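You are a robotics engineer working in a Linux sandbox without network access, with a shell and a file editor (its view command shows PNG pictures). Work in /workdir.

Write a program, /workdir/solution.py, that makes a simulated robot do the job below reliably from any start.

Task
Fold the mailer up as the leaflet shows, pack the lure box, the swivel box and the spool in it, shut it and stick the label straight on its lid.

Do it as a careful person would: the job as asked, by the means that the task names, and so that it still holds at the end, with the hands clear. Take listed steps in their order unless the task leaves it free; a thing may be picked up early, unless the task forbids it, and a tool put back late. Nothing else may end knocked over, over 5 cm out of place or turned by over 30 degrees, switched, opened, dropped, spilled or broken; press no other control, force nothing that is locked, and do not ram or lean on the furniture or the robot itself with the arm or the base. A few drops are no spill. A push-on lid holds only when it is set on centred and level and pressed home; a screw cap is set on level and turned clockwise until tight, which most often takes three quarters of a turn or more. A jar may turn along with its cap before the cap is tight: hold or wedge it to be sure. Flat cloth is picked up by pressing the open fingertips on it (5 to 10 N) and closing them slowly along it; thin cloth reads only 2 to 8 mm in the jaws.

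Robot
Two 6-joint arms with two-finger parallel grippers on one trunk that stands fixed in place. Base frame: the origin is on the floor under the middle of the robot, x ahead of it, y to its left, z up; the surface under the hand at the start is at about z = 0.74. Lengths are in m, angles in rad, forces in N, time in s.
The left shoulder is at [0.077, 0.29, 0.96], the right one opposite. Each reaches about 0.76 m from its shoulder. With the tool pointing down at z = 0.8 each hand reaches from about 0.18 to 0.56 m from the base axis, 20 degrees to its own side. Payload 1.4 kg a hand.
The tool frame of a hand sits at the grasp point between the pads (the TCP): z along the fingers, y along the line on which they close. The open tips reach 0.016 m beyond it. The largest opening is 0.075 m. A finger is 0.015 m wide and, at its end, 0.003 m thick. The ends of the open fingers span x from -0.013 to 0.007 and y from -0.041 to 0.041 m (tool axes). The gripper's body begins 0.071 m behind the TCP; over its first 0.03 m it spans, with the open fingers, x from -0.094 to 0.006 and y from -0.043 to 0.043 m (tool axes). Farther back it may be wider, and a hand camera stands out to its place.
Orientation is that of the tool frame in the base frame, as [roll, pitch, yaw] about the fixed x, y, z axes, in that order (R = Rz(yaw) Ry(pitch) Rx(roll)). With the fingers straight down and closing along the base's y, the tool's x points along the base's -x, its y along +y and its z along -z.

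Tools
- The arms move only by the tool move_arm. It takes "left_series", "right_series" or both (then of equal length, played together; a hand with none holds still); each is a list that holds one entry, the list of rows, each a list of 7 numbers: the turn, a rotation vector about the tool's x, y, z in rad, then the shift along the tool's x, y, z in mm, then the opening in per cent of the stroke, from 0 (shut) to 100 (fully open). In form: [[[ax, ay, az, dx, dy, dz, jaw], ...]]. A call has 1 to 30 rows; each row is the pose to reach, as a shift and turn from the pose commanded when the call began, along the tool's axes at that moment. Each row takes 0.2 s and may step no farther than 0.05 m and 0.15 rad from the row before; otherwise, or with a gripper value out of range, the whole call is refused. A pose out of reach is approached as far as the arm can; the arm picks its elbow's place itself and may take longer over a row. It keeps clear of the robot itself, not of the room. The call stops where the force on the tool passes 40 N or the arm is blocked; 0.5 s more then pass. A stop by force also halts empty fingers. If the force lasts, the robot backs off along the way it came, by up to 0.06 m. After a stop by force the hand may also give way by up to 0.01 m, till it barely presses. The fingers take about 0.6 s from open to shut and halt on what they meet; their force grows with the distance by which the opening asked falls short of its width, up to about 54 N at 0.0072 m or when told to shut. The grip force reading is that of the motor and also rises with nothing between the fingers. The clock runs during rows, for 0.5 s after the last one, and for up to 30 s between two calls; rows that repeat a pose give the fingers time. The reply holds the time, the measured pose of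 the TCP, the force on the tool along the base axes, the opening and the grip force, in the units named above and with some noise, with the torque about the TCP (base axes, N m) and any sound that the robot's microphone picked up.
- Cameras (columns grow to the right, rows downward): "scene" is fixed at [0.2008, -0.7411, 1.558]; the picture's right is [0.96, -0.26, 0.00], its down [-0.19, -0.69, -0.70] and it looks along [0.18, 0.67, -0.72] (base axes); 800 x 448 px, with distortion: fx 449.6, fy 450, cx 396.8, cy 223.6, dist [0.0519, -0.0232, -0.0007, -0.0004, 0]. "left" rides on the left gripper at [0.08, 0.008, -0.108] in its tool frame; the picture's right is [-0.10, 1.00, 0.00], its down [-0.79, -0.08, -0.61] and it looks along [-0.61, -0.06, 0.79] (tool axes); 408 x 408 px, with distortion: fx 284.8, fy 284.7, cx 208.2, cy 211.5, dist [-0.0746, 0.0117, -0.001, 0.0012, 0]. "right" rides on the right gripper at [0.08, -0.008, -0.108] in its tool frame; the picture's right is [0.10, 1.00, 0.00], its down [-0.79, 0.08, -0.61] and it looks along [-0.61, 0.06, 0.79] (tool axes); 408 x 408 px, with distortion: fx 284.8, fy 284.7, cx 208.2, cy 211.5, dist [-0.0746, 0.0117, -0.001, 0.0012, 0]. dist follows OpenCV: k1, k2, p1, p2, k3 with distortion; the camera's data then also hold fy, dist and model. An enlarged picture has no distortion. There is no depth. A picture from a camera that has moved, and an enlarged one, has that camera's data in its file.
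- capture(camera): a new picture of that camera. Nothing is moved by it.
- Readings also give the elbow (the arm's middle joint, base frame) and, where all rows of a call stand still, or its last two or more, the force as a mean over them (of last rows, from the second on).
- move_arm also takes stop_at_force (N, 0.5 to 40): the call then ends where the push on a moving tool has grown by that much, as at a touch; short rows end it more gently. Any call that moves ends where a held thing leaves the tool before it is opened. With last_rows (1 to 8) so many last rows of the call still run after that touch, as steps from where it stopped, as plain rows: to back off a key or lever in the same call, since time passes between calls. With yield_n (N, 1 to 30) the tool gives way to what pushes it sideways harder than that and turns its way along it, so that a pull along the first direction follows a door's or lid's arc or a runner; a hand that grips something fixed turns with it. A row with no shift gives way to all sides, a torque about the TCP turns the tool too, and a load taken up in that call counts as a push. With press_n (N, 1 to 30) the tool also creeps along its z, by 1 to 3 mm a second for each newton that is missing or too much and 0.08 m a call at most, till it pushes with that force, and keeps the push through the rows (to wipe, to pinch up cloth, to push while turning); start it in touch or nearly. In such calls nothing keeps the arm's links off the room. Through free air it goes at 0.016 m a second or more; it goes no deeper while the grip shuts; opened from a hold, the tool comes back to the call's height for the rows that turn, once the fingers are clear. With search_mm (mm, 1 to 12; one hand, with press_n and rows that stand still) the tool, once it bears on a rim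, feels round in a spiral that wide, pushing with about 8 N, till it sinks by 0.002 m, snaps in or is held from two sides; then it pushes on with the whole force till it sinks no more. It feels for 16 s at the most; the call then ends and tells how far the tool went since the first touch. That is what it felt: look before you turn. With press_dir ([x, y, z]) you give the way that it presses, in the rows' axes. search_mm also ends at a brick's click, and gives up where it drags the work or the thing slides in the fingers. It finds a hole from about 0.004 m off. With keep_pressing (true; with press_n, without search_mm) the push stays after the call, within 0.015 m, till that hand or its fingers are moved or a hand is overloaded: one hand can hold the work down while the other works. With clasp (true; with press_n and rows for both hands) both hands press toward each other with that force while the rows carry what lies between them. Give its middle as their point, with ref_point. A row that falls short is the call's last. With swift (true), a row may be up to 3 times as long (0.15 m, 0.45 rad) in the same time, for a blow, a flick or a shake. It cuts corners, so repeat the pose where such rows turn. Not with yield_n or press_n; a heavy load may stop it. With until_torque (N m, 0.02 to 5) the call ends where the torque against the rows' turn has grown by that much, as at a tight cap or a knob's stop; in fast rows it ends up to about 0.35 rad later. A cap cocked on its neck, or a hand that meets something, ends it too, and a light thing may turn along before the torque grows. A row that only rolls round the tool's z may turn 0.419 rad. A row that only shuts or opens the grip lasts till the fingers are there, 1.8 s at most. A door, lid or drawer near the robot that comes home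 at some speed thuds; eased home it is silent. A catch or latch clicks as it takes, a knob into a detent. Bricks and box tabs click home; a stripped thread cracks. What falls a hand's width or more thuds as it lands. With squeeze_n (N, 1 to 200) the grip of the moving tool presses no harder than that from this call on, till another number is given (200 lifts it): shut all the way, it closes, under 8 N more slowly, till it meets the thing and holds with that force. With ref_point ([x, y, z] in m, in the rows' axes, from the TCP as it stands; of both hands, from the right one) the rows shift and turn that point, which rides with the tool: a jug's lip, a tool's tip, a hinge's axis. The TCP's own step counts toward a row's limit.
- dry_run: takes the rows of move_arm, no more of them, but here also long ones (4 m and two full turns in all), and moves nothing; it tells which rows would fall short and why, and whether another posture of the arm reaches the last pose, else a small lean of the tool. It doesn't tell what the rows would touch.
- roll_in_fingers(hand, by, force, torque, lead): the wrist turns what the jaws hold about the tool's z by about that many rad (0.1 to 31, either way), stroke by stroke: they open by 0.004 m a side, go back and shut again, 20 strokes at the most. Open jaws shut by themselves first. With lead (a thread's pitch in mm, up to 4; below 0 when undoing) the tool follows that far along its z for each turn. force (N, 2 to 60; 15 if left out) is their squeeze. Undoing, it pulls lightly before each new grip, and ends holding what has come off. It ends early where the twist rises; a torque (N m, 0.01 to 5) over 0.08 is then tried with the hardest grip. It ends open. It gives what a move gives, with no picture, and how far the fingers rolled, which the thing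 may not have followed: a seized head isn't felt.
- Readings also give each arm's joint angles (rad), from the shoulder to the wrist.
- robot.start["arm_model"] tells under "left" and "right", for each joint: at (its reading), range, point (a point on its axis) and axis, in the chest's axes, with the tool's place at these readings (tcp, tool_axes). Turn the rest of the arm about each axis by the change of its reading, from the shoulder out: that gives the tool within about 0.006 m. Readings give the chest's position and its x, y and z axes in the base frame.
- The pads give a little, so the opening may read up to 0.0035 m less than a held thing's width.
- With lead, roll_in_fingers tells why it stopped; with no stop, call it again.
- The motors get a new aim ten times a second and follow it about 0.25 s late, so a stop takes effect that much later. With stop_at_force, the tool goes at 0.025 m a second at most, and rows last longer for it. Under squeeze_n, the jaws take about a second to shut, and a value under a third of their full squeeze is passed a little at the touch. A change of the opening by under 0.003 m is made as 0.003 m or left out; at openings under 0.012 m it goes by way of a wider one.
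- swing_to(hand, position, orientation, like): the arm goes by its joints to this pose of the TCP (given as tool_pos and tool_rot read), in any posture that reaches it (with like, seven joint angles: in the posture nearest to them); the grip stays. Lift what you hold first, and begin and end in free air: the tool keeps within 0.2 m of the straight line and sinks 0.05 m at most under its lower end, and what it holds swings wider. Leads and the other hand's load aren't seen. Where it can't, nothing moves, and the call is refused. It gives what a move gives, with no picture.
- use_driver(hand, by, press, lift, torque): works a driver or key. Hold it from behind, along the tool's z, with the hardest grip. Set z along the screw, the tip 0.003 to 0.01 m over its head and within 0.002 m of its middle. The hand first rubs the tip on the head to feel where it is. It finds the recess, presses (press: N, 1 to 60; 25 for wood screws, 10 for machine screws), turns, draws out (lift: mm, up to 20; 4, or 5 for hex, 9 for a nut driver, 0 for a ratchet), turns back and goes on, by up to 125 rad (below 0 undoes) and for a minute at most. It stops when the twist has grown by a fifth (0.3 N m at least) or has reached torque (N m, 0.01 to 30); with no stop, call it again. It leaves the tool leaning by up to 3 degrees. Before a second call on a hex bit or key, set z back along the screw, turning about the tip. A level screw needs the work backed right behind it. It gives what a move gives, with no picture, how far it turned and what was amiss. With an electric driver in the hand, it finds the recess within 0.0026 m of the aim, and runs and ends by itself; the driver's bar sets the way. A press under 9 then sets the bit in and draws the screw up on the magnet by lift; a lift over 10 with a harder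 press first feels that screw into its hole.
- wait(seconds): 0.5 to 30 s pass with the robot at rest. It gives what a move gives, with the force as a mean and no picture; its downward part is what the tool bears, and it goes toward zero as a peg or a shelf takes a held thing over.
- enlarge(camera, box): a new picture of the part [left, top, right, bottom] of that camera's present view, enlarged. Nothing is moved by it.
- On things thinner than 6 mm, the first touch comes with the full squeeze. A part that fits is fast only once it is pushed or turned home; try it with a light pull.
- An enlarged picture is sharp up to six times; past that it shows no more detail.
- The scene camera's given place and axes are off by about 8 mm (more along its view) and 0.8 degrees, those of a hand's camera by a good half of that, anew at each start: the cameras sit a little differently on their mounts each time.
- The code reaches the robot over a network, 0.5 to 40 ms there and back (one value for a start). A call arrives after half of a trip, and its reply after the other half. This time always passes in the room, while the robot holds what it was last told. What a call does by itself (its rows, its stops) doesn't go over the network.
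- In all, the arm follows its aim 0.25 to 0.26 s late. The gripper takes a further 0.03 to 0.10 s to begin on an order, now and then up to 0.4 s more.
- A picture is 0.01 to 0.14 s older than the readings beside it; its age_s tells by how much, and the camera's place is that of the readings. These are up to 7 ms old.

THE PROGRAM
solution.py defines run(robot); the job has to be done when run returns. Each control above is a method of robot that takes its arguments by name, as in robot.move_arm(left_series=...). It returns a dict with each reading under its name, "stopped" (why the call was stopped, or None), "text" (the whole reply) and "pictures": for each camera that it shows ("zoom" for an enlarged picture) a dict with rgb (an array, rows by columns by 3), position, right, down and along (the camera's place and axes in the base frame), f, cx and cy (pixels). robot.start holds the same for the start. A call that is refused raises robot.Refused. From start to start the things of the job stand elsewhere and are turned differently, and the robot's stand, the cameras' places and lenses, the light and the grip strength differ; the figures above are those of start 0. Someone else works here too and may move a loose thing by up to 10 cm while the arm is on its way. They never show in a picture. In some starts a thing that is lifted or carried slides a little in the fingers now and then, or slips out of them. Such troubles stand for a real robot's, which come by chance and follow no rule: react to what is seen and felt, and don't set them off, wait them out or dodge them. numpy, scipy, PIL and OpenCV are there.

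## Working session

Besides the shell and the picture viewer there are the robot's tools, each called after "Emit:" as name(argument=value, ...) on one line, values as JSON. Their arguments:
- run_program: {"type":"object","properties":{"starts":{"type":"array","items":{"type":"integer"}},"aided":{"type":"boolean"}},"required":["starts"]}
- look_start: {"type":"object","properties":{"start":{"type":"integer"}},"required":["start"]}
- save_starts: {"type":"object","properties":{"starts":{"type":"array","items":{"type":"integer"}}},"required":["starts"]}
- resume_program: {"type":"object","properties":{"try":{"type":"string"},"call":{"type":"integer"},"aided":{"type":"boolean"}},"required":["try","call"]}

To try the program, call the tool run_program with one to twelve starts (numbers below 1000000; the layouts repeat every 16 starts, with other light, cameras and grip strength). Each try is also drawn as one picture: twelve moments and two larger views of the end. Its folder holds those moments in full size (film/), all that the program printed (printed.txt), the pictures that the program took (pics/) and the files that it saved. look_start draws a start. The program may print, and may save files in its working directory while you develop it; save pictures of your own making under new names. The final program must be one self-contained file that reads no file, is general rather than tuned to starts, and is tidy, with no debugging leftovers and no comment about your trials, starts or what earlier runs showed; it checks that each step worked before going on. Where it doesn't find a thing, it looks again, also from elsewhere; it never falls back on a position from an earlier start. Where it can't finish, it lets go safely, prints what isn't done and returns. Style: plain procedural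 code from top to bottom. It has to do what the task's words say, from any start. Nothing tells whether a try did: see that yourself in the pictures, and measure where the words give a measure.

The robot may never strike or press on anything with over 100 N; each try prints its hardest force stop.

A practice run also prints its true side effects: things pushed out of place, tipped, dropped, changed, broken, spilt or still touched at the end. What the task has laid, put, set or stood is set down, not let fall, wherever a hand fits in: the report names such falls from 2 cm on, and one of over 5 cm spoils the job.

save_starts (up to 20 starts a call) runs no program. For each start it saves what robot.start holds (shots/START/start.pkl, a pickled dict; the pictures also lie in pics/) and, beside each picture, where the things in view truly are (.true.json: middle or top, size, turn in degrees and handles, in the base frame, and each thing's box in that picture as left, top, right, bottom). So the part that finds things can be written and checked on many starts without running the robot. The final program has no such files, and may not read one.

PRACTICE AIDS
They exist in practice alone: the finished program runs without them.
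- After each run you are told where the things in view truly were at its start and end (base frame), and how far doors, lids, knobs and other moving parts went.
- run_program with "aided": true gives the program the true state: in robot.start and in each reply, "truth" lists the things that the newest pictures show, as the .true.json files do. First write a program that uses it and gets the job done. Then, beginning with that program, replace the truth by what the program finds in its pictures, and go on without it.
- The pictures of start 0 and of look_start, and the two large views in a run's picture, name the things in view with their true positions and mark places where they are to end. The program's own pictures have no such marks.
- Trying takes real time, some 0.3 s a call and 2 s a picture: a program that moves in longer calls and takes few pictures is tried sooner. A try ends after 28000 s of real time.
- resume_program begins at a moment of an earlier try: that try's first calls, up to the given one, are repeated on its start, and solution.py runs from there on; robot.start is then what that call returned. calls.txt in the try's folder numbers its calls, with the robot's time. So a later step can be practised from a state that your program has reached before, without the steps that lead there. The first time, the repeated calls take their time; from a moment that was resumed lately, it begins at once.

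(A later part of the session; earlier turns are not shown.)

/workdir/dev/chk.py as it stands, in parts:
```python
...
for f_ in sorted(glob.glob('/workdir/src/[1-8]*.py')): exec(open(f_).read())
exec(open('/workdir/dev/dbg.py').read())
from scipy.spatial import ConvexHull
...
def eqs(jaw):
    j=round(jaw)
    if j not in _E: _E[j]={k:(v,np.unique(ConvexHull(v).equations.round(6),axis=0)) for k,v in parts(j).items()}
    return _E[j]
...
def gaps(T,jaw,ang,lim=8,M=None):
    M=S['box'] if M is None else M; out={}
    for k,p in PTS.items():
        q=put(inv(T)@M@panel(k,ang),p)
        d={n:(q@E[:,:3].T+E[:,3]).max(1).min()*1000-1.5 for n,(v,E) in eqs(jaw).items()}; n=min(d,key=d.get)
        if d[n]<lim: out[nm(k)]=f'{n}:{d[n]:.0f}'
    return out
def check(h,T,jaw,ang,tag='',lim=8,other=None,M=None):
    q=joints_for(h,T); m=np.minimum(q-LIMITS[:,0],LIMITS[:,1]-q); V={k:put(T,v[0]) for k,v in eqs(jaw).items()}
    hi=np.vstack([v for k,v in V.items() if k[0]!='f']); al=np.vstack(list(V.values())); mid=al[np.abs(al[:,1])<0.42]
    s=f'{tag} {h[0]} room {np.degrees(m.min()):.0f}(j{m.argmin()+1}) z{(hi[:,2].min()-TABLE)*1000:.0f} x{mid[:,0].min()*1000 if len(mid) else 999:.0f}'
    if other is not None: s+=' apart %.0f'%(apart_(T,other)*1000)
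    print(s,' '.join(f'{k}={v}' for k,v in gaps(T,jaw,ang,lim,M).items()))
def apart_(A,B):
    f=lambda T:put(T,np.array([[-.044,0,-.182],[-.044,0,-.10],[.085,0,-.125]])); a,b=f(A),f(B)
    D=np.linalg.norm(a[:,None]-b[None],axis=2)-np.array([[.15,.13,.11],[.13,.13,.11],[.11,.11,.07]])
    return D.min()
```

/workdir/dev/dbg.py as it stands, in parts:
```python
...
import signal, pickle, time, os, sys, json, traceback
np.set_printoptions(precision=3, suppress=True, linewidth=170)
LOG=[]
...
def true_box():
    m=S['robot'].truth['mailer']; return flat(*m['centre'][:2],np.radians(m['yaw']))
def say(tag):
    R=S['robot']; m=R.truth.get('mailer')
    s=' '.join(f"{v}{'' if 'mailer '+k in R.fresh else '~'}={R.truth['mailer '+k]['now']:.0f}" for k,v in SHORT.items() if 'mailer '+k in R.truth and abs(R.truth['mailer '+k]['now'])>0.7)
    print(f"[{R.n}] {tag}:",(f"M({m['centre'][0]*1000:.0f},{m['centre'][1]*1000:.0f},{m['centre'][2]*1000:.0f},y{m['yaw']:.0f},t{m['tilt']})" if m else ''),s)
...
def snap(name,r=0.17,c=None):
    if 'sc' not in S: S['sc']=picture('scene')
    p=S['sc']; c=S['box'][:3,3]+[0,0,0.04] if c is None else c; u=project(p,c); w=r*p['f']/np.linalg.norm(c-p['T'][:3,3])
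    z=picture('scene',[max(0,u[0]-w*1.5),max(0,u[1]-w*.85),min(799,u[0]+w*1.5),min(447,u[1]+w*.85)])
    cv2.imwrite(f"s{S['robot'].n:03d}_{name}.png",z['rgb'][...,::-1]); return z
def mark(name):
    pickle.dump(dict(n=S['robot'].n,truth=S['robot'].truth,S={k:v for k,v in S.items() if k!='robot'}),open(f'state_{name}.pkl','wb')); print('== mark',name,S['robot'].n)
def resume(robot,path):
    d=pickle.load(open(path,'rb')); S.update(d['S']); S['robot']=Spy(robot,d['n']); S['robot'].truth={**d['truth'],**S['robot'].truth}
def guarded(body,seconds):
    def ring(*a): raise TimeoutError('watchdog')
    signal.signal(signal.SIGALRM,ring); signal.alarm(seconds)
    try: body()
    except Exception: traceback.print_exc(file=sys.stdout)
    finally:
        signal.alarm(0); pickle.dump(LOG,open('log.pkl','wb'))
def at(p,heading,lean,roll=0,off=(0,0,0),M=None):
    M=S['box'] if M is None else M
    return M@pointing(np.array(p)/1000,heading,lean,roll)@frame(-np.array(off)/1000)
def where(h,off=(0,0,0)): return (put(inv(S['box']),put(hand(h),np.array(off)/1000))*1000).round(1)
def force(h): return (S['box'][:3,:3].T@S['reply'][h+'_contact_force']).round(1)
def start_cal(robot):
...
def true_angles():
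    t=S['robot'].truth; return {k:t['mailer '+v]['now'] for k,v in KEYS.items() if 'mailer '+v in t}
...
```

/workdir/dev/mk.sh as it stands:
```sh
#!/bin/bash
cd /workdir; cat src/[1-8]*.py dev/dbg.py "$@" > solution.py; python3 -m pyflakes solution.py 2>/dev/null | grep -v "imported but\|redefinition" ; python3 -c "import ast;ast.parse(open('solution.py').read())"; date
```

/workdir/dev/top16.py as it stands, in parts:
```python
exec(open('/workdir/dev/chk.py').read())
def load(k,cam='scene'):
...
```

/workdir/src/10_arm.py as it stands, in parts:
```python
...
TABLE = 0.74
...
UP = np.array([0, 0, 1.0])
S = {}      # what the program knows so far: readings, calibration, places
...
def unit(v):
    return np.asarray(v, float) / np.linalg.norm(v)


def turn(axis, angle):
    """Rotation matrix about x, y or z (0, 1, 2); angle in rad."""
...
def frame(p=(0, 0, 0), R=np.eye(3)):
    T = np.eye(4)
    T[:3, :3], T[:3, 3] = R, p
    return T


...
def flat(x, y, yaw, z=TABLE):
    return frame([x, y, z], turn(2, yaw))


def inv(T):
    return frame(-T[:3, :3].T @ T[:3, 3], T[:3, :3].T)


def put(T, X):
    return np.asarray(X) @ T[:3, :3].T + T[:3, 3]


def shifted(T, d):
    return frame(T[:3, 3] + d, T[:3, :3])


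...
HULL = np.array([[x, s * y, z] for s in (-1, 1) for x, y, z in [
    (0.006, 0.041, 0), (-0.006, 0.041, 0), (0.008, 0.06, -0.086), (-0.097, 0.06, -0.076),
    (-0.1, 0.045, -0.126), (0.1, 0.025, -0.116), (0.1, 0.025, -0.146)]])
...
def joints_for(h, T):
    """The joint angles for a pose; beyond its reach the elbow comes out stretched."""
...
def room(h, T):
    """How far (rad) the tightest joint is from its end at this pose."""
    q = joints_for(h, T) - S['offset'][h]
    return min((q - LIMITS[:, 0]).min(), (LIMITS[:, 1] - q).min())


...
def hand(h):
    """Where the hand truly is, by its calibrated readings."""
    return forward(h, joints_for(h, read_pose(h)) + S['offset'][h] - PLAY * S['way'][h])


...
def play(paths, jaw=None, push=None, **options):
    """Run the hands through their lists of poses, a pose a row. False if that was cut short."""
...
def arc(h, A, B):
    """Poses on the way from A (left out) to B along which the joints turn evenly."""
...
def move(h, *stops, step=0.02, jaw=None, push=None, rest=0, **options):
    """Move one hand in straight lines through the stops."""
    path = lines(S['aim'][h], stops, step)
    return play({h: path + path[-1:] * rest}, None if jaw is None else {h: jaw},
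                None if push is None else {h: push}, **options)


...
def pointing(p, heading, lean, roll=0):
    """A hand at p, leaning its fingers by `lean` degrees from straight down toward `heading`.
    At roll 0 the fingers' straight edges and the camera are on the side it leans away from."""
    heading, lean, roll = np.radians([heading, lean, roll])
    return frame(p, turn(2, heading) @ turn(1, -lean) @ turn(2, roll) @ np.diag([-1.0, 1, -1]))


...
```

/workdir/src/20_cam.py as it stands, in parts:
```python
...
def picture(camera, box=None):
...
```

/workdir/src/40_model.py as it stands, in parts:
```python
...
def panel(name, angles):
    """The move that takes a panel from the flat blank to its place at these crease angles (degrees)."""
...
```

Emit:
resume_program(try="026_start0", call=43, aided=true)

```text
start 0: the program ran to its end; ended at 199 s after 83 calls; force stops 0; side effects: tackle mailer is still touched; picture: runs/027_start0/film.png
truly, at the start (base frame, m): mailer middle [0.403, -0.021, 0.741], turned -100.0 degrees; lure box middle [0.64, 0.154, 0.748], turned 14.0 degrees; mailer inside top [0.407, -0.022, 0.743], turned -100.0 degrees; swivel box middle [0.357, 0.381, 0.748], turned -87.0 degrees; spool middle [0.608, 0.283, 0.748], turned -90.0 degrees; label middle [0.443, -0.424, 0.815], turned -69.0 degrees; mailer left front ear middle [0.34, 0.102, 0.741], turned to -0.0 degrees (shut 90.0, open 0.0); mailer right front ear middle [0.303, -0.116, 0.741], turned to -0.0 degrees (shut 90.0, open 0.0); mailer front wall middle [0.32, -0.007, 0.741], turned to -0.0 degrees (shut 90.0, open 0.0); mailer left outer wall middle [0.425, 0.107, 0.741], turned to -0.0 degrees (shut 90.0, open 0.0); mailer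 left wall top middle [0.432, 0.147, 0.741], turned to 0.0 degrees (shut 90.0, open 0.0); mailer left inner wall middle [0.438, 0.185, 0.741], turned to 0.0 degrees (shut 90.0, open 0.0); mailer right outer wall middle [0.381, -0.149, 0.741], turned to -0.0 degrees (shut 90.0, open 0.0); mailer right wall top middle [0.374, -0.188, 0.741], turned to 0.0 degrees (shut 90.0, open 0.0); mailer right inner wall middle [0.368, -0.227, 0.741], turned to 0.0 degrees (shut 90.0, open 0.0); mailer left back ear middle [0.503, 0.074, 0.741], turned to 0.0 degrees (shut 90.0, open 0.0)
truly, at the end (base frame, m): mailer middle [0.447, 0.0, 0.741], turned -93.0 degrees; lure box middle [0.645, 0.169, 0.748], turned -1.0 degrees; mailer inside top [0.451, 0.0, 0.743], turned -93.0 degrees; swivel box middle [0.357, 0.381, 0.748], turned -87.0 degrees; spool middle [0.608, 0.283, 0.748], turned -90.0 degrees; label middle [0.443, -0.424, 0.815], turned -69.0 degrees; mailer front wall middle [0.363, 0.005, 0.742], turned to 0.1 degrees (shut 90.0, open 0.0); mailer left front ear middle [0.371, 0.116, 0.742], turned to 0.2 degrees (shut 90.0, open 0.0); mailer right front ear middle [0.358, -0.106, 0.742], turned to 0.0 degrees (shut 90.0, open 0.0); mailer back wall middle [0.531, -0.004, 0.741], turned to -0.0 degrees (shut 90.0, open 0.0); mailer right outer wall middle [0.439, -0.129, 0.742], turned to 0.6 degrees (shut 90.0, open 0.0); mailer left outer wall middle [0.454, 0.13, 0.742], turned to 0.2 degrees (shut 90.0, open 0.0); mailer right back ear middle [0.523, -0.115, 0.742], turned to 0.0 degrees (shut 90.0, open 0.0); mailer right wall top middle [0.437, -0.169, 0.742], turned to -0.0 degrees (shut 90.0, open 0.0); mailer left wall top middle [0.456, 0.17, 0.742],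 turned to -0.1 degrees (shut 90.0, open 0.0); mailer left back ear middle [0.535, 0.107, 0.742], turned to 0.1 degrees (shut 90.0, open 0.0)
truly, parts that move: mailer left front ear turns from 90 (shut) to 0 (open) degrees: -0 at the start, -0 to 0.2 on the way, 0.2 at the end; mailer right front ear turns from 90 (shut) to 0 (open) degrees: -0 at the start, -0 to -0 on the way, 0 at the end; mailer front wall turns from 90 (shut) to 0 (open) degrees: -0 at the start, -0 to 14.9 on the way, 0.1 at the end; mailer left outer wall turns from 90 (shut) to 0 (open) degrees: -0 at the start, -0 to 0.2 on the way, 0.2 at the end; mailer left wall top turns from 90 (shut) to 0 (open) degrees: 0 at the start, -0.1 to 0 on the way, -0.1 at the end; mailer left inner wall turns from 90 (shut) to 0 (open) degrees: 0 at the start, -0.1 to 0 on the way, -0.1 at the end; mailer right outer wall turns from 90 (shut) to 0 (open) degrees: -0 at the start, -0 to 0.7 on the way, 0.6 at the end; mailer right wall top turns from 90 (shut) to 0 (open) degrees: 0 at the start, 0 to 0.1 on the way, -0 at the end
hold [  5.4 -26.3   0.5]
== mark held 46
out 16 4 2 [ -47.1 -127.1    1.5] [ -42.6 -114.3    3.8] [-1.7 -4.4  1.2] -> [-33.9 -90.1  34.9] [-0.8 -1.4 -2.4] EDGE 0.0
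[54]   : M(439,4,741,y-90,t0) 
out 16 7 2 [ -46.5 -129.9    1.6] [-32.3 -88.4  16.9] [-0.1 -1.2 -1.6] -> [-30.8 -77.   41. ] [-1.  -1.9 -2.3] EDGE 0.0
[62]   : M(439,4,741,y-90,t0) 
out 16 7 4 [ -47.3 -129.5    1.4] [ -44.8 -116.7    2.1] [ 1.1 -5.2 -1. ] -> [-31.5 -77.4  40.5] [ 0.2 -0.3 -2.2] EDGE 0.9
[70]   : M(440,4,741,y-90,t0) 
out 16 10 4 [ -47.5 -130.9    1.1] [ -45.5 -115.     2.9] [-1.1 -7.7 -1.2] -> [-29.  -64.   46.1] [ 0.4 -0.1 -2.6] EDGE 1.4
[78]   : M(442,3,741,y-91,t0) F=1
out 10 7 3 [ -47.8 -130.8    0.4] [ -44.5 -116.3    1.5] [ 0.8 -5.6 -1.7] -> [ -44.3 -113.2   18.3] [ 0.9 -6.6 -5.4] EDGE 18.7
[86]   : M(443,3,741,y-91,t0) 
out 22 7 3 [ -46.  -127.1    1.9] [-36.8 -95.5  13.4] [-0.1 -0.4 -1.6] -> [-29.9 -77.6  45.9] [ 0.4 -0.4 -2.3] EDGE 0.4
[94]   : M(443,3,741,y-91,t0) 
in 5 7 3 [ -42.5 -122.9    9.9] [ -43.3 -110.    14.9] [-4.1 -9.6  0.6] -> [-32.8 -67.1  42.1] [ 0.9  0.9 -2.8] EDGE 0.4
[102]   : M(443,2,741,y-91,t0) 
in 12 7 3 [ -46.1 -127.8    0.8] [ -46.4 -117.     1.3] [ 1.8 -4.8 -1.2] -> [ -46.3 -114.2   17. ] [ 0.  -7.5 -5. ] EDGE 17.0
[110]   : M(443,2,741,y-91,t0) 
in 20 7 3 [ -46.2 -127.2    1.3] [ -44.8 -117.     1.8] [-0.9 -5.2 -0.8] -> [-34.5 -75.4  40. ] [-0.3 -1.4 -2.1] EDGE 0.3
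[118]   : M(443,2,741,y-92,t0) 
in 12 10 4 [ -47.7 -129.4    0.1] [ -46.7 -115.1    1.6] [ 1.3 -6.7 -2. ] -> [ -47.9 -109.6   17.2] [-0.8 -9.2 -4.6] EDGE 16.8
[126]   : M(447,0,741,y-93,t0)
```

```bash
cd /workdir
cat > /tmp/c.py <<'EOF'
exec(open('/workdir/dev/chk.py').read())
def sweep(t,psi,gam,r=190,s=-1):
    Rp=panel('back',{'back':t}); ps,g=np.radians([psi,gam])
    u=np.array([-s*np.cos(g)*np.cos(ps),np.cos(g)*np.sin(ps),-np.sin(g)]); x=unit(np.cross(u,UP))*-s; y=np.cross(u,x)
    c=np.array([s*77.4,47.5+r,0])/1000; tip=c+0.015*u-UP*(0.005+0.015*max(0,-np.sin(g)))
    return S['box']@Rp@frame(tip,np.c_[x,y,u])
for cx,cy in((0.42,0.0),(0.46,0.05),(0.46,-0.05)):
    S['box']=flat(cx,cy,-np.pi/2); print(cx,cy)
    for t,psi,gam in((24,30,32),(24,15,25),(40,20,25),(60,5,15),(75,-5,10),(90,-15,0),(110,-20,-10),(130,-20,-20),(150,-10,-35),(175,0,-48)):
        T=sweep(t,psi,gam); check('left',T,0,{'back':t},tag=f'{t} {psi} {gam} xmax{put(T,HULL)[:,0].max()*1000:.0f} {np.degrees(joints_for("left",T)).round()}')
S['box']=flat(0.44,0,-np.pi/2)
best=[]
for X in(40,70):
  for hd in(180,165,150,135,120,100):
    for lean in(30,40,50,58):
      for roll in(-120,-90,-60,-30,0,30,60,90):
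        T=at([X,-30,3],hd,lean,roll)
        if room('right',T)<0.12: continue
        V=np.vstack([put(T,v[0]) for k,v in eqs(0).items() if k[0]!='f'])
        if V[:,2].min()<TABLE+0.012 or V[:,0].min()<0.18: continue
        for t in range(100,160,8):
            if [k for k in gaps(T,0,{'back':t},3) if k!='floor']: break
        best.append((t,X,hd,lean,roll))
print(sorted(best)[::-1][:12])
EOF
time python3 /tmp/c.py
```

```text
0.42 0.0
24 30 32 xmax690 [  9.  65.  77. -29.  50.  53.] l room 48(j5) z45 x478 tuck=f-1:-3 wing-1=body:4
24 15 25 xmax722 [  7.  74.  57. -10.  34.  39.] l room 31(j3) z39 x494 tuck=f-1:-1
40 20 25 xmax684 [  7.  60.  86. -45.  39.  44.] l room 37(j5) z49 x463 tuck=f-1:-2 back_ear-1=cam:8
60 5 15 xmax650 [  7.  51.  94. -46.  22.  22.] l room 20(j5) z67 x460 tuck=f-1:-0
75 -5 10 xmax596 [  8.  38. 102. -25.  18. -10.] l room 16(j5) z91 x453 tuck=f-1:-0
90 -15 0 xmax534 [ 10.  30.  99.  18.  18. -56.] l room 16(j5) z117 x430 tuck=f-1:-0
110 -20 -10 xmax474 [ 14.  18. 114.  24.  24. -81.] l room 22(j5) z122 x342 tuck=f-1:2
130 -20 -20 xmax442 [ 18.   8. 132.  14.  31. -97.] l room 21(j6) z113 x265 tuck=f-1:2
150 -10 -35 xmax430 [  22.   10.  140.   16.   36. -126.] l room -8(j6) z97 x219 tuck=f-1:2
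175 0 -48 xmax389 [  31.   19.  155.  -15.   53. -140.] l room -22(j6) z41 x186 tuck=f-1:2
0.46 0.05
24 30 32 xmax730 [  3.  73.  60. -17.  45.  49.] l room 35(j3) z45 x518 tuck=f-1:-3 wing-1=body:4
24 15 25 xmax762 [ 1. 94. 14. 18. 30. 34.] l room -12(j3) z39 x534 tuck=f-1:-1
40 20 25 xmax724 [  2.  67.  71. -35.  33.  41.] l room 31(j5) z49 x503 tuck=f-1:-2 back_ear-1=cam:8
60 5 15 xmax690 [  1.  57.  80. -36.  17.  19.] l room 15(j5) z67 x500 tuck=f-1:-0
75 -5 10 xmax636 [  1.  45.  86.  -4.  12. -22.] l room 10(j5) z91 x493 tuck=f-1:-0
90 -15 0 xmax574 [  3.  42.  77.  51.  15. -79.] l room 13(j5) z117 x470 tuck=f-1:-0
110 -20 -10 xmax514 [   5.   29.   97.   50.   22. -103.] l room 15(j6) z122 x382 tuck=f-1:2
130 -20 -20 xmax482 [   7.   17.  119.   37.   28. -118.] l room 0(j6) z113 x305 tuck=f-1:2
150 -10 -35 xmax470 [   9.   18.  128.   37.   35. -147.] l room -29(j6) z97 x259 tuck=f-1:2
175 0 -48 xmax429 [  15.   22.  147.    3.   48. -160.] l room -42(j6) z41 x226 tuck=f-1:2
0.46 -0.05
24 30 32 xmax730 [ 13.  77.  53. -17.  54.  55.] l room 27(j3) z45 x518 tuck=f-1:-3 wing-1=body:4
24 15 25 xmax762 [11. 95. 14.  9. 38. 43.] l room -12(j3) z39 x534 tuck=f-1:-1
40 20 25 xmax724 [ 12.  70.  65. -35.  43.  45.] l room 40(j3) z49 x503 tuck=f-1:-2 back_ear-1=cam:8
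60 5 15 xmax690 [ 12.  60.  76. -38.  27.  24.] l room 25(j5) z67 x500 tuck=f-1:-0
75 -5 10 xmax636 [ 13.  48.  86. -24.  23.  -4.] l room 21(j5) z91 x493 tuck=f-1:-0
90 -15 0 xmax574 [ 15.  39.  87.  10.  21. -44.] l room 19(j5) z117 x470 tuck=f-1:-0
110 -20 -10 xmax514 [ 19.  27. 103.  16.  27. -70.] l room 25(j5) z122 x382 tuck=f-1:2
130 -20 -20 xmax482 [ 24.  18. 121.   8.  34. -87.] l room 31(j6) z113 x305 tuck=f-1:2
150 -10 -35 xmax470 [  27.   19.  128.   11.   38. -117.] l room 1(j6) z97 x259 tuck=f-1:2
175 0 -48 xmax429 [  35.   26.  141.  -12.   54. -135.] l room -17(j6) z41 x226 tuck=f-1:2
[(140, 70, 135, 50, 60), (140, 70, 100, 50, 90), (140, 70, 100, 50, -90), (140, 70, 100, 40, 90), (140, 40, 135, 50, 60), (140, 40, 120, 50, 60), (140, 40, 100, 50, 90), (140, 40, 100, 40, 90), (132, 70, 150, 50, 60), (132, 70, 135, 40, 60), (132, 70, 120, 50, 60), (132, 70, 120, 50, -90)]
real	0m3.800s
user	0m3.740s
sys	0m0.081s
```

```bash
cd /workdir; cat > src/50_moves.py <<'EOF'


# ---------------------------------------------------------------- moves in the mailer's frame (mm, degrees, N)

def at(p, heading, lean, roll=0, tilt=0):
    """Like pointing(), in the mailer's frame; tilt leans the fingers further, to the left of the heading."""
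    heading, lean, tilt, roll = np.radians([heading, lean, tilt, roll])
    R = turn(2, heading) @ turn(1, -lean) @ turn(0, tilt) @ turn(2, roll) @ np.diag([-1.0, 1, -1])
    return S['box'] @ frame(np.array(p) / 1000, R)


def where(h):
    return 1000 * put(inv(S['box']), hand(h)[:3, 3])


def along(force):
    return np.asarray(force, float) @ S['box'][:3, :3].T


def raised(T, mm):
    return shifted(T, UP * mm / 1000)


def hold(h, T, force=18):
    """Come down with shut fingers and keep pressing."""
    move(h, raised(T, 25), raised(T, 6), T, jaw=0)
    move(h, T, push=-force * UP, rest=2)


def let_go(h, mm=30):
    move(h, S['aim'][h], push=np.zeros(3), rest=1)
    move(h, raised(S['aim'][h], mm))


def follow(h, poses, forces=None, rest=1):
    return play({h: list(poses) + [poses[-1]] * rest}, push=None if forces is None else {h: along(forces)})


def swing(hinge, out, angle, radius, off=0):
    """A point of a flap that lies along `out` when flat: `radius` from its hinge, `off` to its inner side."""
    c, s = np.cos(np.radians(angle)), np.sin(np.radians(angle))
    return np.asarray(hinge) + (radius * c - off * s) * np.asarray(out) + (radius * s + off * c) * UP


def peel(h, hinge, heading, radius, top, lift, bear):
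    """Raise a flat flap: shut fingertips bear on its edge, low down, and carry it up by friction."""
    out = -np.array([np.cos(np.radians(heading)), np.sin(np.radians(heading)), 0])
    roll = 90 if np.cos(np.radians(heading)) > 0.5 else -90
    pose = lambda p: at(p, heading, 7, roll)
    land = swing(hinge, out, 0, radius + 10)
    move(h, pose(land + 25 * UP), pose(land + 8 * UP), jaw=0, rest=1)
    move(h, pose(land - 3 * UP), step=0.003, rest=1)
    hinge = hinge + where(h)[2] * UP
    move(h, pose(swing(hinge, out, 0, radius + 10)), push=-4 * UP)
    move(h, pose(swing(hinge, out, 0, radius + 2)), step=0.002, push=along(-bear * out - 4 * UP), rest=2)
    print('  bears', where(h) - swing(hinge, out, 0, radius + 2))
    angles = np.r_[np.arange(0, 15, 1.0), np.arange(15, top + 0.1, 2.5)]
    follow(h, [pose(swing(hinge, out, a, radius + 2)) for a in angles],
           [swing(0, out, a, -bear, np.interp(a, [0, 3, 13], [-4, lift / 4, lift])) for a in angles])
    miss = where(h) - swing(hinge, out, top, radius + 2)
    print('  top', miss)
    return np.linalg.norm(miss) < 9
EOF
python3 - <<'EOF'
import re
s=open('/workdir/dev/dbg.py').read()
s=s.replace('''def at(p,heading,lean,roll=0,off=(0,0,0),M=None):
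    M=S['box'] if M is None else M
    return M@pointing(np.array(p)/1000,heading,lean,roll)@frame(-np.array(off)/1000)
def where(h,off=(0,0,0)): return (put(inv(S['box']),put(hand(h),np.array(off)/1000))*1000).round(1)
''','')
s=s.replace("precision=3","precision=1")
s+='''
def see(tag,cam='scene',box=False):
    picture(cam); say(tag); a=true_angles()
    if box: S['box']=shifted(true_box(),[-0.003,-0.0035,0])
    return a
'''
open('/workdir/dev/dbg.py','w').write(s)
EOF
cat > dev/w1.py <<'EOF'
FRONT,BACK,OUT=np.array([-45,-47.5,0]),np.array([-45,47.5,0]),np.array([0,-1.0,0])
def lid_pose(t):
    psi,gam=np.radians([np.interp(t,[24,40,60,75,90,110,130,175],v) for v in([28,18,5,-3,-10,-12,-10,0],[32,25,15,8,0,-10,-22,-42])])
    Rp=panel('back',{'back':t}); u=np.array([np.cos(gam)*np.cos(psi),np.cos(gam)*np.sin(psi),-np.sin(gam)]); x=unit(np.cross(u,UP))
    r=np.interp(t,[90,140,175],[190,175,160])
    tip=np.array([-77.4,47.5+r,0])/1000+np.interp(t,[60,120],[0.016,0.03])*u; tip[2]=min(tip[2],0)-0.004 if gam>0 else -0.005
    return S['box']@Rp@frame(tip,np.c_[x,np.cross(u,x),u]@turn(2,np.radians(np.interp(t,[100,175],[0,-75]))))
EOF
cat > /tmp/c.py <<'EOF'
exec(open('/workdir/dev/chk.py').read()); exec(open('/workdir/dev/w1.py').read())
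for cx,cy in((0.42,0.0),(0.46,0.05)):
    S['box']=flat(cx,cy,-np.pi/2); print(cx,cy)
    H=at([5,-25,3],180,45,-90)
    for t in(0,25,50): T=at(swing(FRONT,OUT,t,75),90,7,-90); check('left',T,0,{'front':t},other=H,tag=t); check('right',H,0,{'front':t})
    H=at([30,70,3],170,45,-90)
    for t in(0,30,55):
        S0=S['box']; T=at(swing(BACK,OUT,t+8,168)-[0,0,14],90,12,-90,-15); check('left',T,0,{},other=H,tag=t)
        check('right',H,0,{'back':t,'front':25},M=S0@inv(panel('back',{'back':t})))
    H=at([40,-25,3],130,48,60)
    for t in(24,60,90,110,130,150,175): T=lid_pose(t); check('left',T,0,{'back':t,'front':20},other=H,tag=f'{t} {np.degrees(joints_for("left",T)).round()}'); t in(24,130) and check('right',H,0,{'back':t,'front':20})
    H=at([60,5,3],180,32,0)
    for t in(20,60,90,120,175): T=at(swing(FRONT,OUT,t,60,-4),90,15,-90,-30); check('left',T,0,{'back':90,'front':t},other=H,tag=t); check('right',H,0,{'back':90,'front':t})
EOF
python3 /tmp/c.py
```

```text
0.42 0.0
0 l room 60(j4) z28 x236 apart -12 front=f+1:-2
 r room 48(j5) z19 x292 floor=f-1:-2
25 l room 53(j4) z60 x243 apart -6 front=f+1:-2
 r room 48(j5) z19 x292 floor=f-1:-2
50 l room 47(j4) z85 x262 apart 5 front=f+1:-1
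 r room 48(j5) z19 x292 floor=f-1:-2 front_ear+1=cam:6
0 l room 47(j3) z34 x218 apart 64 front=f-1:3
 r room 49(j5) z19 x367 back=f-1:-1
30 l room 59(j3) z114 x252 apart 74 
 r room 49(j5) z19 x367 front=cam:5 back=f-1:-1 front_ear+1=cam:-2
55 l room 48(j4) z160 x309 apart 90 
 r room 49(j5) z19 x367 floor=cam:3 front=cam:-9 back=f-1:-1 front_ear+1=cam:-12 outer+1=cam:-7
24 [  8.  66.  75. -26.  49.  51.] l room 47(j5) z46 x480 apart 141 tuck=f-1:-3 wing-1=body:7
 r room 34(j3) z16 x221 floor=f+1:-2 front=body:4 front_ear+1=body:4
60 [  7.  51.  94. -46.  23.  22.] l room 21(j5) z67 x460 apart 172 tuck=f-1:-1
90 [ 10.  30. 105.  -0.  14. -44.] l room 12(j5) z106 x430 apart 164 tuck=f-1:-1
110 [ 13.  24. 113.  17.  16. -71.] l room 14(j5) z97 x362 apart 127 lid=f-1:6 tuck=f-1:1
130 [ 17.  22. 117.  27.  22. -81.] l room 20(j5) z81 x318 apart 93 lid=f-1:2 tuck=f-1:0
 r room 34(j3) z16 x221 floor=f+1:-2 front=body:4 front_ear+1=body:4
150 [ 21.  21. 128.  16.  30. -77.] l room 28(j5) z54 x280 apart 60 lid=f-1:0 tuck=f-1:0
175 [ 29.  24. 139.  -8.  47. -64.] l room 36(j3) z18 x252 apart 25 front=f-1:-3 lid=f-1:1 tuck=f-1:3
20 l room 35(j3) z36 x221 apart 62 front=f+1:-3
 r room 58(j6) z24 x381 floor=f+1:-2 lid=body:-3 tuck=body:3 back_ear+1=body:2 wing+1=body:-3
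60 l room 41(j3) z70 x246 apart 50 front=f+1:-3
 r room 58(j6) z24 x381 floor=f+1:-2 lid=body:-3 tuck=body:3 back_ear+1=body:2 wing+1=body:-3
90 l room 48(j3) z80 x275 apart 36 front=f+1:-1
 r room 58(j6) z24 x381 floor=f+1:-2 lid=body:-3 tuck=body:3 back_ear+1=body:2 front_ear+1=body:7 wing+1=body:-3
120 l room 54(j3) z74 x306 apart 21 front=f+1:-1
 r room 58(j6) z24 x381 floor=f+1:-2 front=F+1:-5 lid=body:-3 tuck=body:3 back_ear+1=body:2 front_ear+1=F+1:-5 wing+1=body:-3
175 l room 60(j3) z29 x339 apart 4 floor=f-1:2 front=f+1:-2 wing-1=body:7
 r room 58(j6) z24 x381 floor=f+1:-2 front=f-1:-2 lid=body:-3 tuck=body:3 back_ear+1=body:2 wing+1=body:-3
0.46 0.05
0 l room 61(j3) z28 x276 apart -12 front=f+1:-2
 r room 49(j5) z19 x332 floor=f-1:-2
25 l room 56(j4) z60 x283 apart -6 front=f+1:-2
 r room 49(j5) z19 x332 floor=f-1:-2
50 l room 49(j4) z85 x302 apart 5 front=f+1:-1
 r room 49(j5) z19 x332 floor=f-1:-2 front_ear+1=cam:6
0 l room 45(j3) z34 x258 apart 64 front=f-1:3
 r room 36(j3) z19 x407 back=f-1:-1
30 l room 58(j3) z114 x292 apart 74 
 r room 36(j3) z19 x407 front=cam:5 back=f-1:-1 front_ear+1=cam:-2
55 l room 47(j4) z160 x349 apart 90 
 r room 36(j3) z19 x407 floor=cam:3 front=cam:-9 back=f-1:-1 front_ear+1=cam:-12 outer+1=cam:-7
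24 [  3.  74.  57. -13.  44.  47.] l room 31(j3) z46 x520 apart 141 tuck=f-1:-3 wing-1=body:7
 r room 51(j3) z16 x261 floor=f+1:-2 front=body:4 front_ear+1=body:4
60 [  1.  57.  80. -36.  17.  19.] l room 15(j5) z67 x500 apart 172 tuck=f-1:-1
90 [  3.  42.  81.  41.  10. -73.] l room 8(j5) z106 x470 apart 164 tuck=f-1:-1
110 [   5.   36.   91.   56.   15. -101.] l room 13(j5) z97 x402 apart 127 lid=f-1:6 tuck=f-1:1
130 [   7.   33.  100.   57.   22. -106.] l room 12(j6) z81 x358 apart 93 lid=f-1:2 tuck=f-1:0
 r room 51(j3) z16 x261 floor=f+1:-2 front=body:4 front_ear+1=body:4
150 [ 11.  28. 115.  39.  29. -98.] l room 20(j6) z54 x320 apart 60 lid=f-1:0 tuck=f-1:0
175 [ 17.  27. 131.   8.  43. -80.] l room 38(j6) z18 x292 apart 25 front=f-1:-3 lid=f-1:1 tuck=f-1:3
20 l room 36(j3) z36 x261 apart 62 front=f+1:-3
 r room 57(j3) z24 x421 floor=f+1:-2 lid=body:-3 tuck=body:3 back_ear+1=body:2 wing+1=body:-3
60 l room 43(j3) z70 x286 apart 50 front=f+1:-3
 r room 57(j3) z24 x421 floor=f+1:-2 lid=body:-3 tuck=body:3 back_ear+1=body:2 wing+1=body:-3
90 l room 51(j3) z80 x315 apart 36 front=f+1:-1
 r room 57(j3) z24 x421 floor=f+1:-2 lid=body:-3 tuck=body:3 back_ear+1=body:2 front_ear+1=body:7 wing+1=body:-3
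120 l room 53(j6) z74 x346 apart 21 front=f+1:-1
 r room 57(j3) z24 x421 floor=f+1:-2 front=F+1:-5 lid=body:-3 tuck=body:3 back_ear+1=body:2 front_ear+1=F+1:-5 wing+1=body:-3
175 l room 52(j6) z29 x379 apart 4 floor=f-1:2 front=f+1:-2 wing-1=body:7
 r room 57(j3) z24 x421 floor=f+1:-2 front=f-1:-2 lid=body:-3 tuck=body:3 back_ear+1=body:2 wing+1=body:-3
```

```bash
cd /workdir; cat >> dev/chk.py <<'EOF'
PLACES=((0.41,0.05),(0.46,-0.03),(0.46,0.06))
def search(h,tips,states,others=(),jaw=0,ignore=(),heads=range(0,360,15),leans=(0,10,20,30,40,50,58),rolls=range(-180,180,30),top=6):
    """states: list of (angles, move of the blank); others: poses of other hand in mailer frame"""
    out=[]; B=S['box']; S['box']=np.eye(4); Ms=[flat(x,y,-np.pi/2) for x,y in PLACES]
    V0=np.vstack([v[0] for k,v in eqs(jaw).items() if k[0]!='f'])
    for p in tips:
      for hd in heads:
        for lean in leans:
          for roll in rolls:
            T=at(p,hd,lean,roll); V=put(T,V0)
            if V[:,2].min()<0.012 or put(Ms[0],V)[:,0].min()<0.19: continue
            r=np.degrees(min(room(h,M@T) for M in Ms))
            if r<8: continue
            a=min([apart_(T,O)*1000 for O in others]+[99])
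            if a<-5: continue
            g=min([float(v.split(':')[1]) for ang,M in states for k,v in gaps(T,jaw,ang,20,M).items() if k not in ignore]+[20])
            out.append((min(g,r*0.8,a+10),g,round(r),round(a),tuple(p),hd,lean,roll))
    S['box']=B
    for o in sorted(out,reverse=True)[:top]: print('  score %.0f gap %.0f room %d apart %d'%o[:4],*o[4:])
EOF
cat > /tmp/c.py <<'EOF'
exec(open('/workdir/dev/chk.py').read()); exec(open('/workdir/dev/w1.py').read())
S['box']=np.eye(4)
print('V'); search('right',[(20,70,3)],[({'back':t,'front':25},inv(panel('back',{'back':t}))) for t in(60,)],[at(swing(BACK,OUT,65,168),90,12,-90,-15)],ignore=['back'],heads=range(120,200,15))
print('lid'); search('right',[(40,-25,3),(50,-15,3)],[({'back':t,'front':24},np.eye(4)) for t in(128,)],[lid_pose(130)],ignore=['floor'],heads=range(90,200,15))
print('front'); search('right',[(60,5,3),(60,15,3)],[({'back':88,'front':t},np.eye(4)) for t in(118,)],[at(swing(FRONT,OUT,120,60,-4),90,15,-90,-30)],ignore=['floor'],heads=range(135,200,10),rolls=range(-40,41,10))
EOF
time python3 /tmp/c.py
```

```text
V
  score 9 gap 9 room 12 apart 29 (20, 70, 3) 165 20 -150
  score 4 gap 4 room 26 apart 66 (20, 70, 3) 180 40 0
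  score 4 gap 4 room 10 apart 38 (20, 70, 3) 135 10 -120
  score 3 gap 3 room 12 apart -5 (20, 70, 3) 150 20 30
  score -5 gap -5 room 10 apart 2 (20, 70, 3) 165 20 30
  score -6 gap -6 room 40 apart 6 (20, 70, 3) 150 30 30
lid
  score 7 gap 7 room 54 apart 41 (40, -25, 3) 90 40 90
  score 6 gap 6 room 55 apart 43 (50, -15, 3) 90 40 90
  score 6 gap 6 room 48 apart 69 (40, -25, 3) 105 40 90
  score 3 gap 3 room 48 apart 72 (50, -15, 3) 105 40 90
  score 3 gap 3 room 36 apart 99 (50, -15, 3) 135 50 60
  score -0 gap -0 room 38 apart 92 (50, -15, 3) 120 50 60
front
  score -2 gap -2 room 48 apart -1 (60, 15, 3) 165 20 20
  score -3 gap -3 room 59 apart 16 (60, 15, 3) 165 30 10
  score -3 gap -3 room 52 apart -5 (60, 15, 3) 155 20 30
  score -3 gap -3 room 50 apart -2 (60, 15, 3) 155 20 20
  score -3 gap -3 room 47 apart 35 (60, 15, 3) 175 40 10
  score -3 gap -3 room 41 apart 1 (60, 5, 3) 185 20 0
real	0m6.559s
user	0m6.697s
sys	0m0.056s
```

```bash
cd /workdir; cat >> dev/w1.py <<'EOF'
def goto(h,T,jaw=None): return play({h:arc(h,S['aim'][h],T)},None if jaw is None else {h:jaw})
def first_bends():
    H=at([8,-25,2],180,48,-90)
    play({'right':arc('right',S['aim']['right'],raised(H,40)),'left':arc('left',S['aim']['left'],at([-45,-130,40],90,7,-90))})
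    hold('right',H,22)
    print(peel('left',FRONT,90,73,50,4.3,7.5)); see('peeled','left')
    P=lambda t,r=73,o=0,hinge=FRONT:at(swing(hinge,OUT,t,r,o),90,7,-90)
    follow('left',[P(t,75) for t in range(45,14,-5)],np.zeros(3)); move('left',P(12,88)); a=see('released','left',True)['front']
    let_go('right'); H=at([20,72,2],178,38,0); goto('right',raised(H,35)); hold('right',H,18)
    e=swing(FRONT,OUT,a,73)-BACK; r=np.linalg.norm(e); t0=np.degrees(np.arctan2(e[2],-e[1]))
    Q=lambda t,o=0:at(swing(BACK+[25,0,0],OUT,t+t0,r+o)-[0,0,16],90,14,-90,-10)
    move('left',Q(0,12),Q(0,0),step=0.008); move('left',Q(0,0),push=along([0,3,0]),rest=1)
    ts=np.arange(0,61,3); follow('left',[Q(t,2) for t in ts],[swing(0,OUT,t,-3*np.clip((60-t)/30,0,1),min(1.8,t/8)) for t in ts]); see('V','left'); snap('V')
    follow('left',[Q(t,2) for t in range(55,14,-5)],np.zeros(3)); move('left',Q(15,25)); see('V free','left')
    let_go('right',50); see('V alone','left'); mark('V')
def back_wall(a):
    H=at([40,-25,2],105,40,90); 
    play({'left':arc('left',S['aim']['left'],at([-170,-20,150],30,30,30)),'right':arc('right',S['aim']['right'],raised(H,90))})
    hold('right',H,18); a=see('floor held','right',True)['back']
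    T=lid_pose(a-2); goto('left',T@frame([0,0,-0.07])); move('left',T@frame([0,0,-0.03]),T,step=0.01); snap('under')
    def F(t): return swing(0,-OUT,t,-np.interp(t,[100,130,175],[0,1.0,0]),np.interp(t,[a,a+25],[0,1.7]))
    ts=np.arange(a,126,4); follow('left',[lid_pose(t) for t in ts],[F(t) for t in ts]); see('126','right'); snap('126')
    let_go('right',10); move('right',shifted(S['aim']['right'],along([0.13,-0.03,0.02]))); see('unheld','right')
    ts=np.arange(128,173,4); follow('left',[lid_pose(t) for t in ts],[F(t) for t in ts]); see('172'); snap('172')
    follow('left',[lid_pose(t) for t in range(170,70,-5)],np.zeros(3)); move('left',S['aim']['left']@frame([0,0,-0.05])); see('back free','scene',True); mark('B')
def front_wall(a):
    P=lambda t,r=60,o=-4:at(swing(FRONT+[5,0,1.5],OUT,t,r,o),90,15,-90,-28)
    H=at([58,12,2],168,30,10); move('right',raised(S['aim']['right'],60))
    move('left',at([-190,-40,190],0,50,0)); play({'left':arc('left',S['aim']['left'],raised(P(0,100),70)),'right':arc('right',S['aim']['right'],shifted(H,along([0.02,-0.03,0.06])))})
    move('right',shifted(H,along([0,-0.012,0.03]))); hold('right',H,22)
    E=lambda t,o=0:at(swing(FRONT+[5,0,1.5],OUT,t,73)+[0,o,-15],90,15,-90,-28)
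    move('left',E(a,-14),E(a,-2),step=0.008); move('left',E(a,-2),push=along([0,3,0]),rest=1)
    ts=np.arange(a,119,4); follow('left',[E(t,-2) if t<70 else P(t) for t in ts],[swing(0,OUT,t,-np.interp(t,[30,60,100,120],[4,1,1,3]),np.interp(t,[a,a+25],[0,4.5])) for t in ts]); see('118'); snap('118')
    let_go('right',10); move('right',shifted(S['aim']['right'],along([0.07,0,0.07]))); see('unheld')
    ts=np.arange(120,176,4); follow('left',[P(t,56) for t in ts],[swing(0,OUT,t,-np.interp(t,[120,160],[3,0]),5.5) for t in ts]); see('175'); snap('175')
    follow('left',[P(t) for t in range(170,70,-6)],np.zeros(3)); move('left',raised(S['aim']['left'],60)); see('front free','scene',True); snap('walls'); mark('F')
EOF
cat > dev/e20.py <<'EOF'
def run(robot):
    def body():
        resume(robot,'/workdir/runs/026_start0/state_std.pkl')
        first_bends(); back_wall(0); front_wall(true_angles()['front'])
    guarded(body,700)
EOF
dev/mk.sh dev/w1.py dev/e20.py
```

```text
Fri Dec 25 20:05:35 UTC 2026
```

Emit:
resume_program(try="026_start0", call=43, aided=true)

```text
start 0: the program ran to its end; ended at 137 s after 44 calls; force stops 0; side effects: none; picture: runs/028_start0/film.png
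truly, at the start (base frame, m): mailer middle [0.403, -0.021, 0.741], turned -100.0 degrees; lure box middle [0.64, 0.154, 0.748], turned 14.0 degrees; mailer inside top [0.407, -0.022, 0.743], turned -100.0 degrees; swivel box middle [0.357, 0.381, 0.748], turned -87.0 degrees; spool middle [0.608, 0.283, 0.748], turned -90.0 degrees; label middle [0.443, -0.424, 0.815], turned -69.0 degrees; mailer left front ear middle [0.34, 0.102, 0.741], turned to -0.0 degrees (shut 90.0, open 0.0); mailer right front ear middle [0.303, -0.116, 0.741], turned to -0.0 degrees (shut 90.0, open 0.0); mailer front wall middle [0.32, -0.007, 0.741], turned to -0.0 degrees (shut 90.0, open 0.0); mailer left outer wall middle [0.425, 0.107, 0.741], turned to -0.0 degrees (shut 90.0, open 0.0); mailer left wall top middle [0.432, 0.147, 0.741], turned to 0.0 degrees (shut 90.0, open 0.0); mailer left inner wall middle [0.438, 0.185, 0.741], turned to 0.0 degrees (shut 90.0, open 0.0); mailer right outer wall middle [0.381, -0.149, 0.741], turned to -0.0 degrees (shut 90.0, open 0.0); mailer right wall top middle [0.374, -0.188, 0.741], turned to 0.0 degrees (shut 90.0, open 0.0); mailer right inner wall middle [0.368, -0.227, 0.741], turned to 0.0 degrees (shut 90.0, open 0.0); mailer left back ear middle [0.503, 0.074, 0.741], turned to 0.0 degrees (shut 90.0, open 0.0)
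truly, at the end (base frame, m): mailer middle [0.439, 0.003, 0.742], turned -90.0 degrees; lure box middle [0.645, 0.168, 0.748], turned 0.0 degrees; mailer inside top [0.443, 0.003, 0.743], turned -90.0 degrees; spool middle [0.608, 0.283, 0.748], turned -90.0 degrees; label middle [0.443, -0.424, 0.815], turned -69.0 degrees; mailer front wall middle [0.355, 0.003, 0.742], turned to 0.3 degrees (shut 90.0, open 0.0); mailer back wall middle [0.523, 0.004, 0.741], turned to 0.0 degrees (shut 90.0, open 0.0); mailer left front ear middle [0.356, 0.113, 0.742], turned to 0.1 degrees (shut 90.0, open 0.0); mailer right back ear middle [0.522, -0.107, 0.742], turned to 0.1 degrees (shut 90.0, open 0.0); mailer right outer wall middle [0.44, -0.127, 0.742], turned to 0.2 degrees (shut 90.0, open 0.0); mailer right front ear middle [0.358, -0.108, 0.742], turned to 0.0 degrees (shut 90.0, open 0.0); mailer lid middle [0.606, 0.005, 0.742], turned to 0.0 degrees (shut 90.0, open 0.0); mailer right wall top middle [0.44, -0.167, 0.742], turned to 0.1 degrees (shut 90.0, open 0.0); mailer left back ear middle [0.521, 0.115, 0.742], turned to 0.1 degrees (shut 90.0, open 0.0); mailer left outer wall middle [0.438, 0.133, 0.742], turned to 0.0 degrees (shut 90.0, open 0.0); mailer right lid wing middle [0.605, -0.104, 0.742], turned to 0.0 degrees (shut 90.0, open 0.0)
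truly, parts that move: mailer left front ear turns from 90 (shut) to 0 (open) degrees: -0 at the start, -0 to 0.1 on the way, 0.1 at the end; mailer right front ear turns from 90 (shut) to 0 (open) degrees: -0 at the start, -0 to -0 on the way, 0 at the end; mailer front wall turns from 90 (shut) to 0 (open) degrees: -0 at the start, -0 to 0.4 on the way, 0.3 at the end; mailer left outer wall turns from 90 (shut) to 0 (open) degrees: -0 at the start, -0 to -0 on the way, 0 at the end; mailer left wall top turns from 90 (shut) to 0 (open) degrees: 0 at the start, 0 to 0 on the way, -0 at the end; mailer left inner wall turns from 90 (shut) to 0 (open) degrees: 0 at the start, 0 to 0 on the way, 0 at the end; mailer right outer wall turns from 90 (shut) to 0 (open) degrees: -0 at the start, -0 to 0.7 on the way, 0.2 at the end; mailer right wall top turns from 90 (shut) to 0 (open) degrees: 0 at the start, 0 to 0.1 on the way, 0.1 at the end
  bears [-1.2  3.4  0.1]
  top [10.1 40.5  5.9]
False
[53] peeled: M(438,2,741,y-90,t0) 
[56] released: M(438,2,741,y-90,t0) 
[65] V: M(439,3,742,y-90,t0) 
[70] V free: M(439,3,742,y-90,t0) 
[73] V alone: M(439,3,742,y-90,t0) 
== mark V 73
  ! 74 stopped in row 4 (left hand): the arm was blocked (arm near the other arm); the commanded pose is now the measured one ['left hand out of reach, approached as far as the arm can: row 4 (row 4: the arm would meet the other arm; short by 0.012 m and 0.052 rad)', 'right hand out of reach, approached as far as the arm can: row 4 (row 4: the arm would meet the other arm; short by 0.007 m and 0.07 rad)']
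  ! 77 None ['right hand out of reach, approached as far as the arm can: row 3 (row 3: the arm would meet the other arm; short by 0.007 m and 0.052 rad)']
  ! 78 None ['right hand out of reach, approached as far as the arm can: row 1 (row 1: the arm would meet the other arm; short by 0.015 m and 0.087 rad)']
[79] floor held: M(439,3,742,y-90,t0) 
  ! 80 None ['left hand out of reach, approached as far as the arm can: row 1 (row 1: the arm would meet the other arm; short by 0.022 m and 0.122 rad)']
  ! 82 None ['left hand out of reach, approached as far as the arm can: row 1 (row 1: the arm would meet the other arm; short by 0.013 m and 0.07 rad)']
Traceback (most recent call last):
  File "solution.py", line 626, in guarded
    try: body()
         ~~~~^^
  File "solution.py", line 712, in body
    first_bends(); back_wall(0); front_wall(true_angles()['front'])
                   ~~~~~~~~~^^^
  File "solution.py", line 694, in back_wall
    ts=np.arange(a,126,4); follow('left',[lid_pose(t) for t in ts],[F(t) for t in ts]); see('126','right'); snap('126')
                           ~~~~~~^^^^^^^^^^^^^^^^^^^^^^^^^^^^^^^^^^^^^^^^^^^^^^^^^^^^^
  File "solution.py", line 558, in follow
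    return play({h: list(poses) + [poses[-1]] * rest}, push=None if forces is None else {h: along(forces)})
  File "solution.py", line 192, in play
    note(S['robot'].move_arm(**series, **options))
         ~~~~~~~~~~~~~~~~~~~^^^^^^^^^^^^^^^^^^^^^
  File "solution.py", line 597, in f
    r=getattr(s.r,name)(**k); s.n+=1; s.eat(r)
Refused: row 1 steps farther than a row can; nothing moved
```

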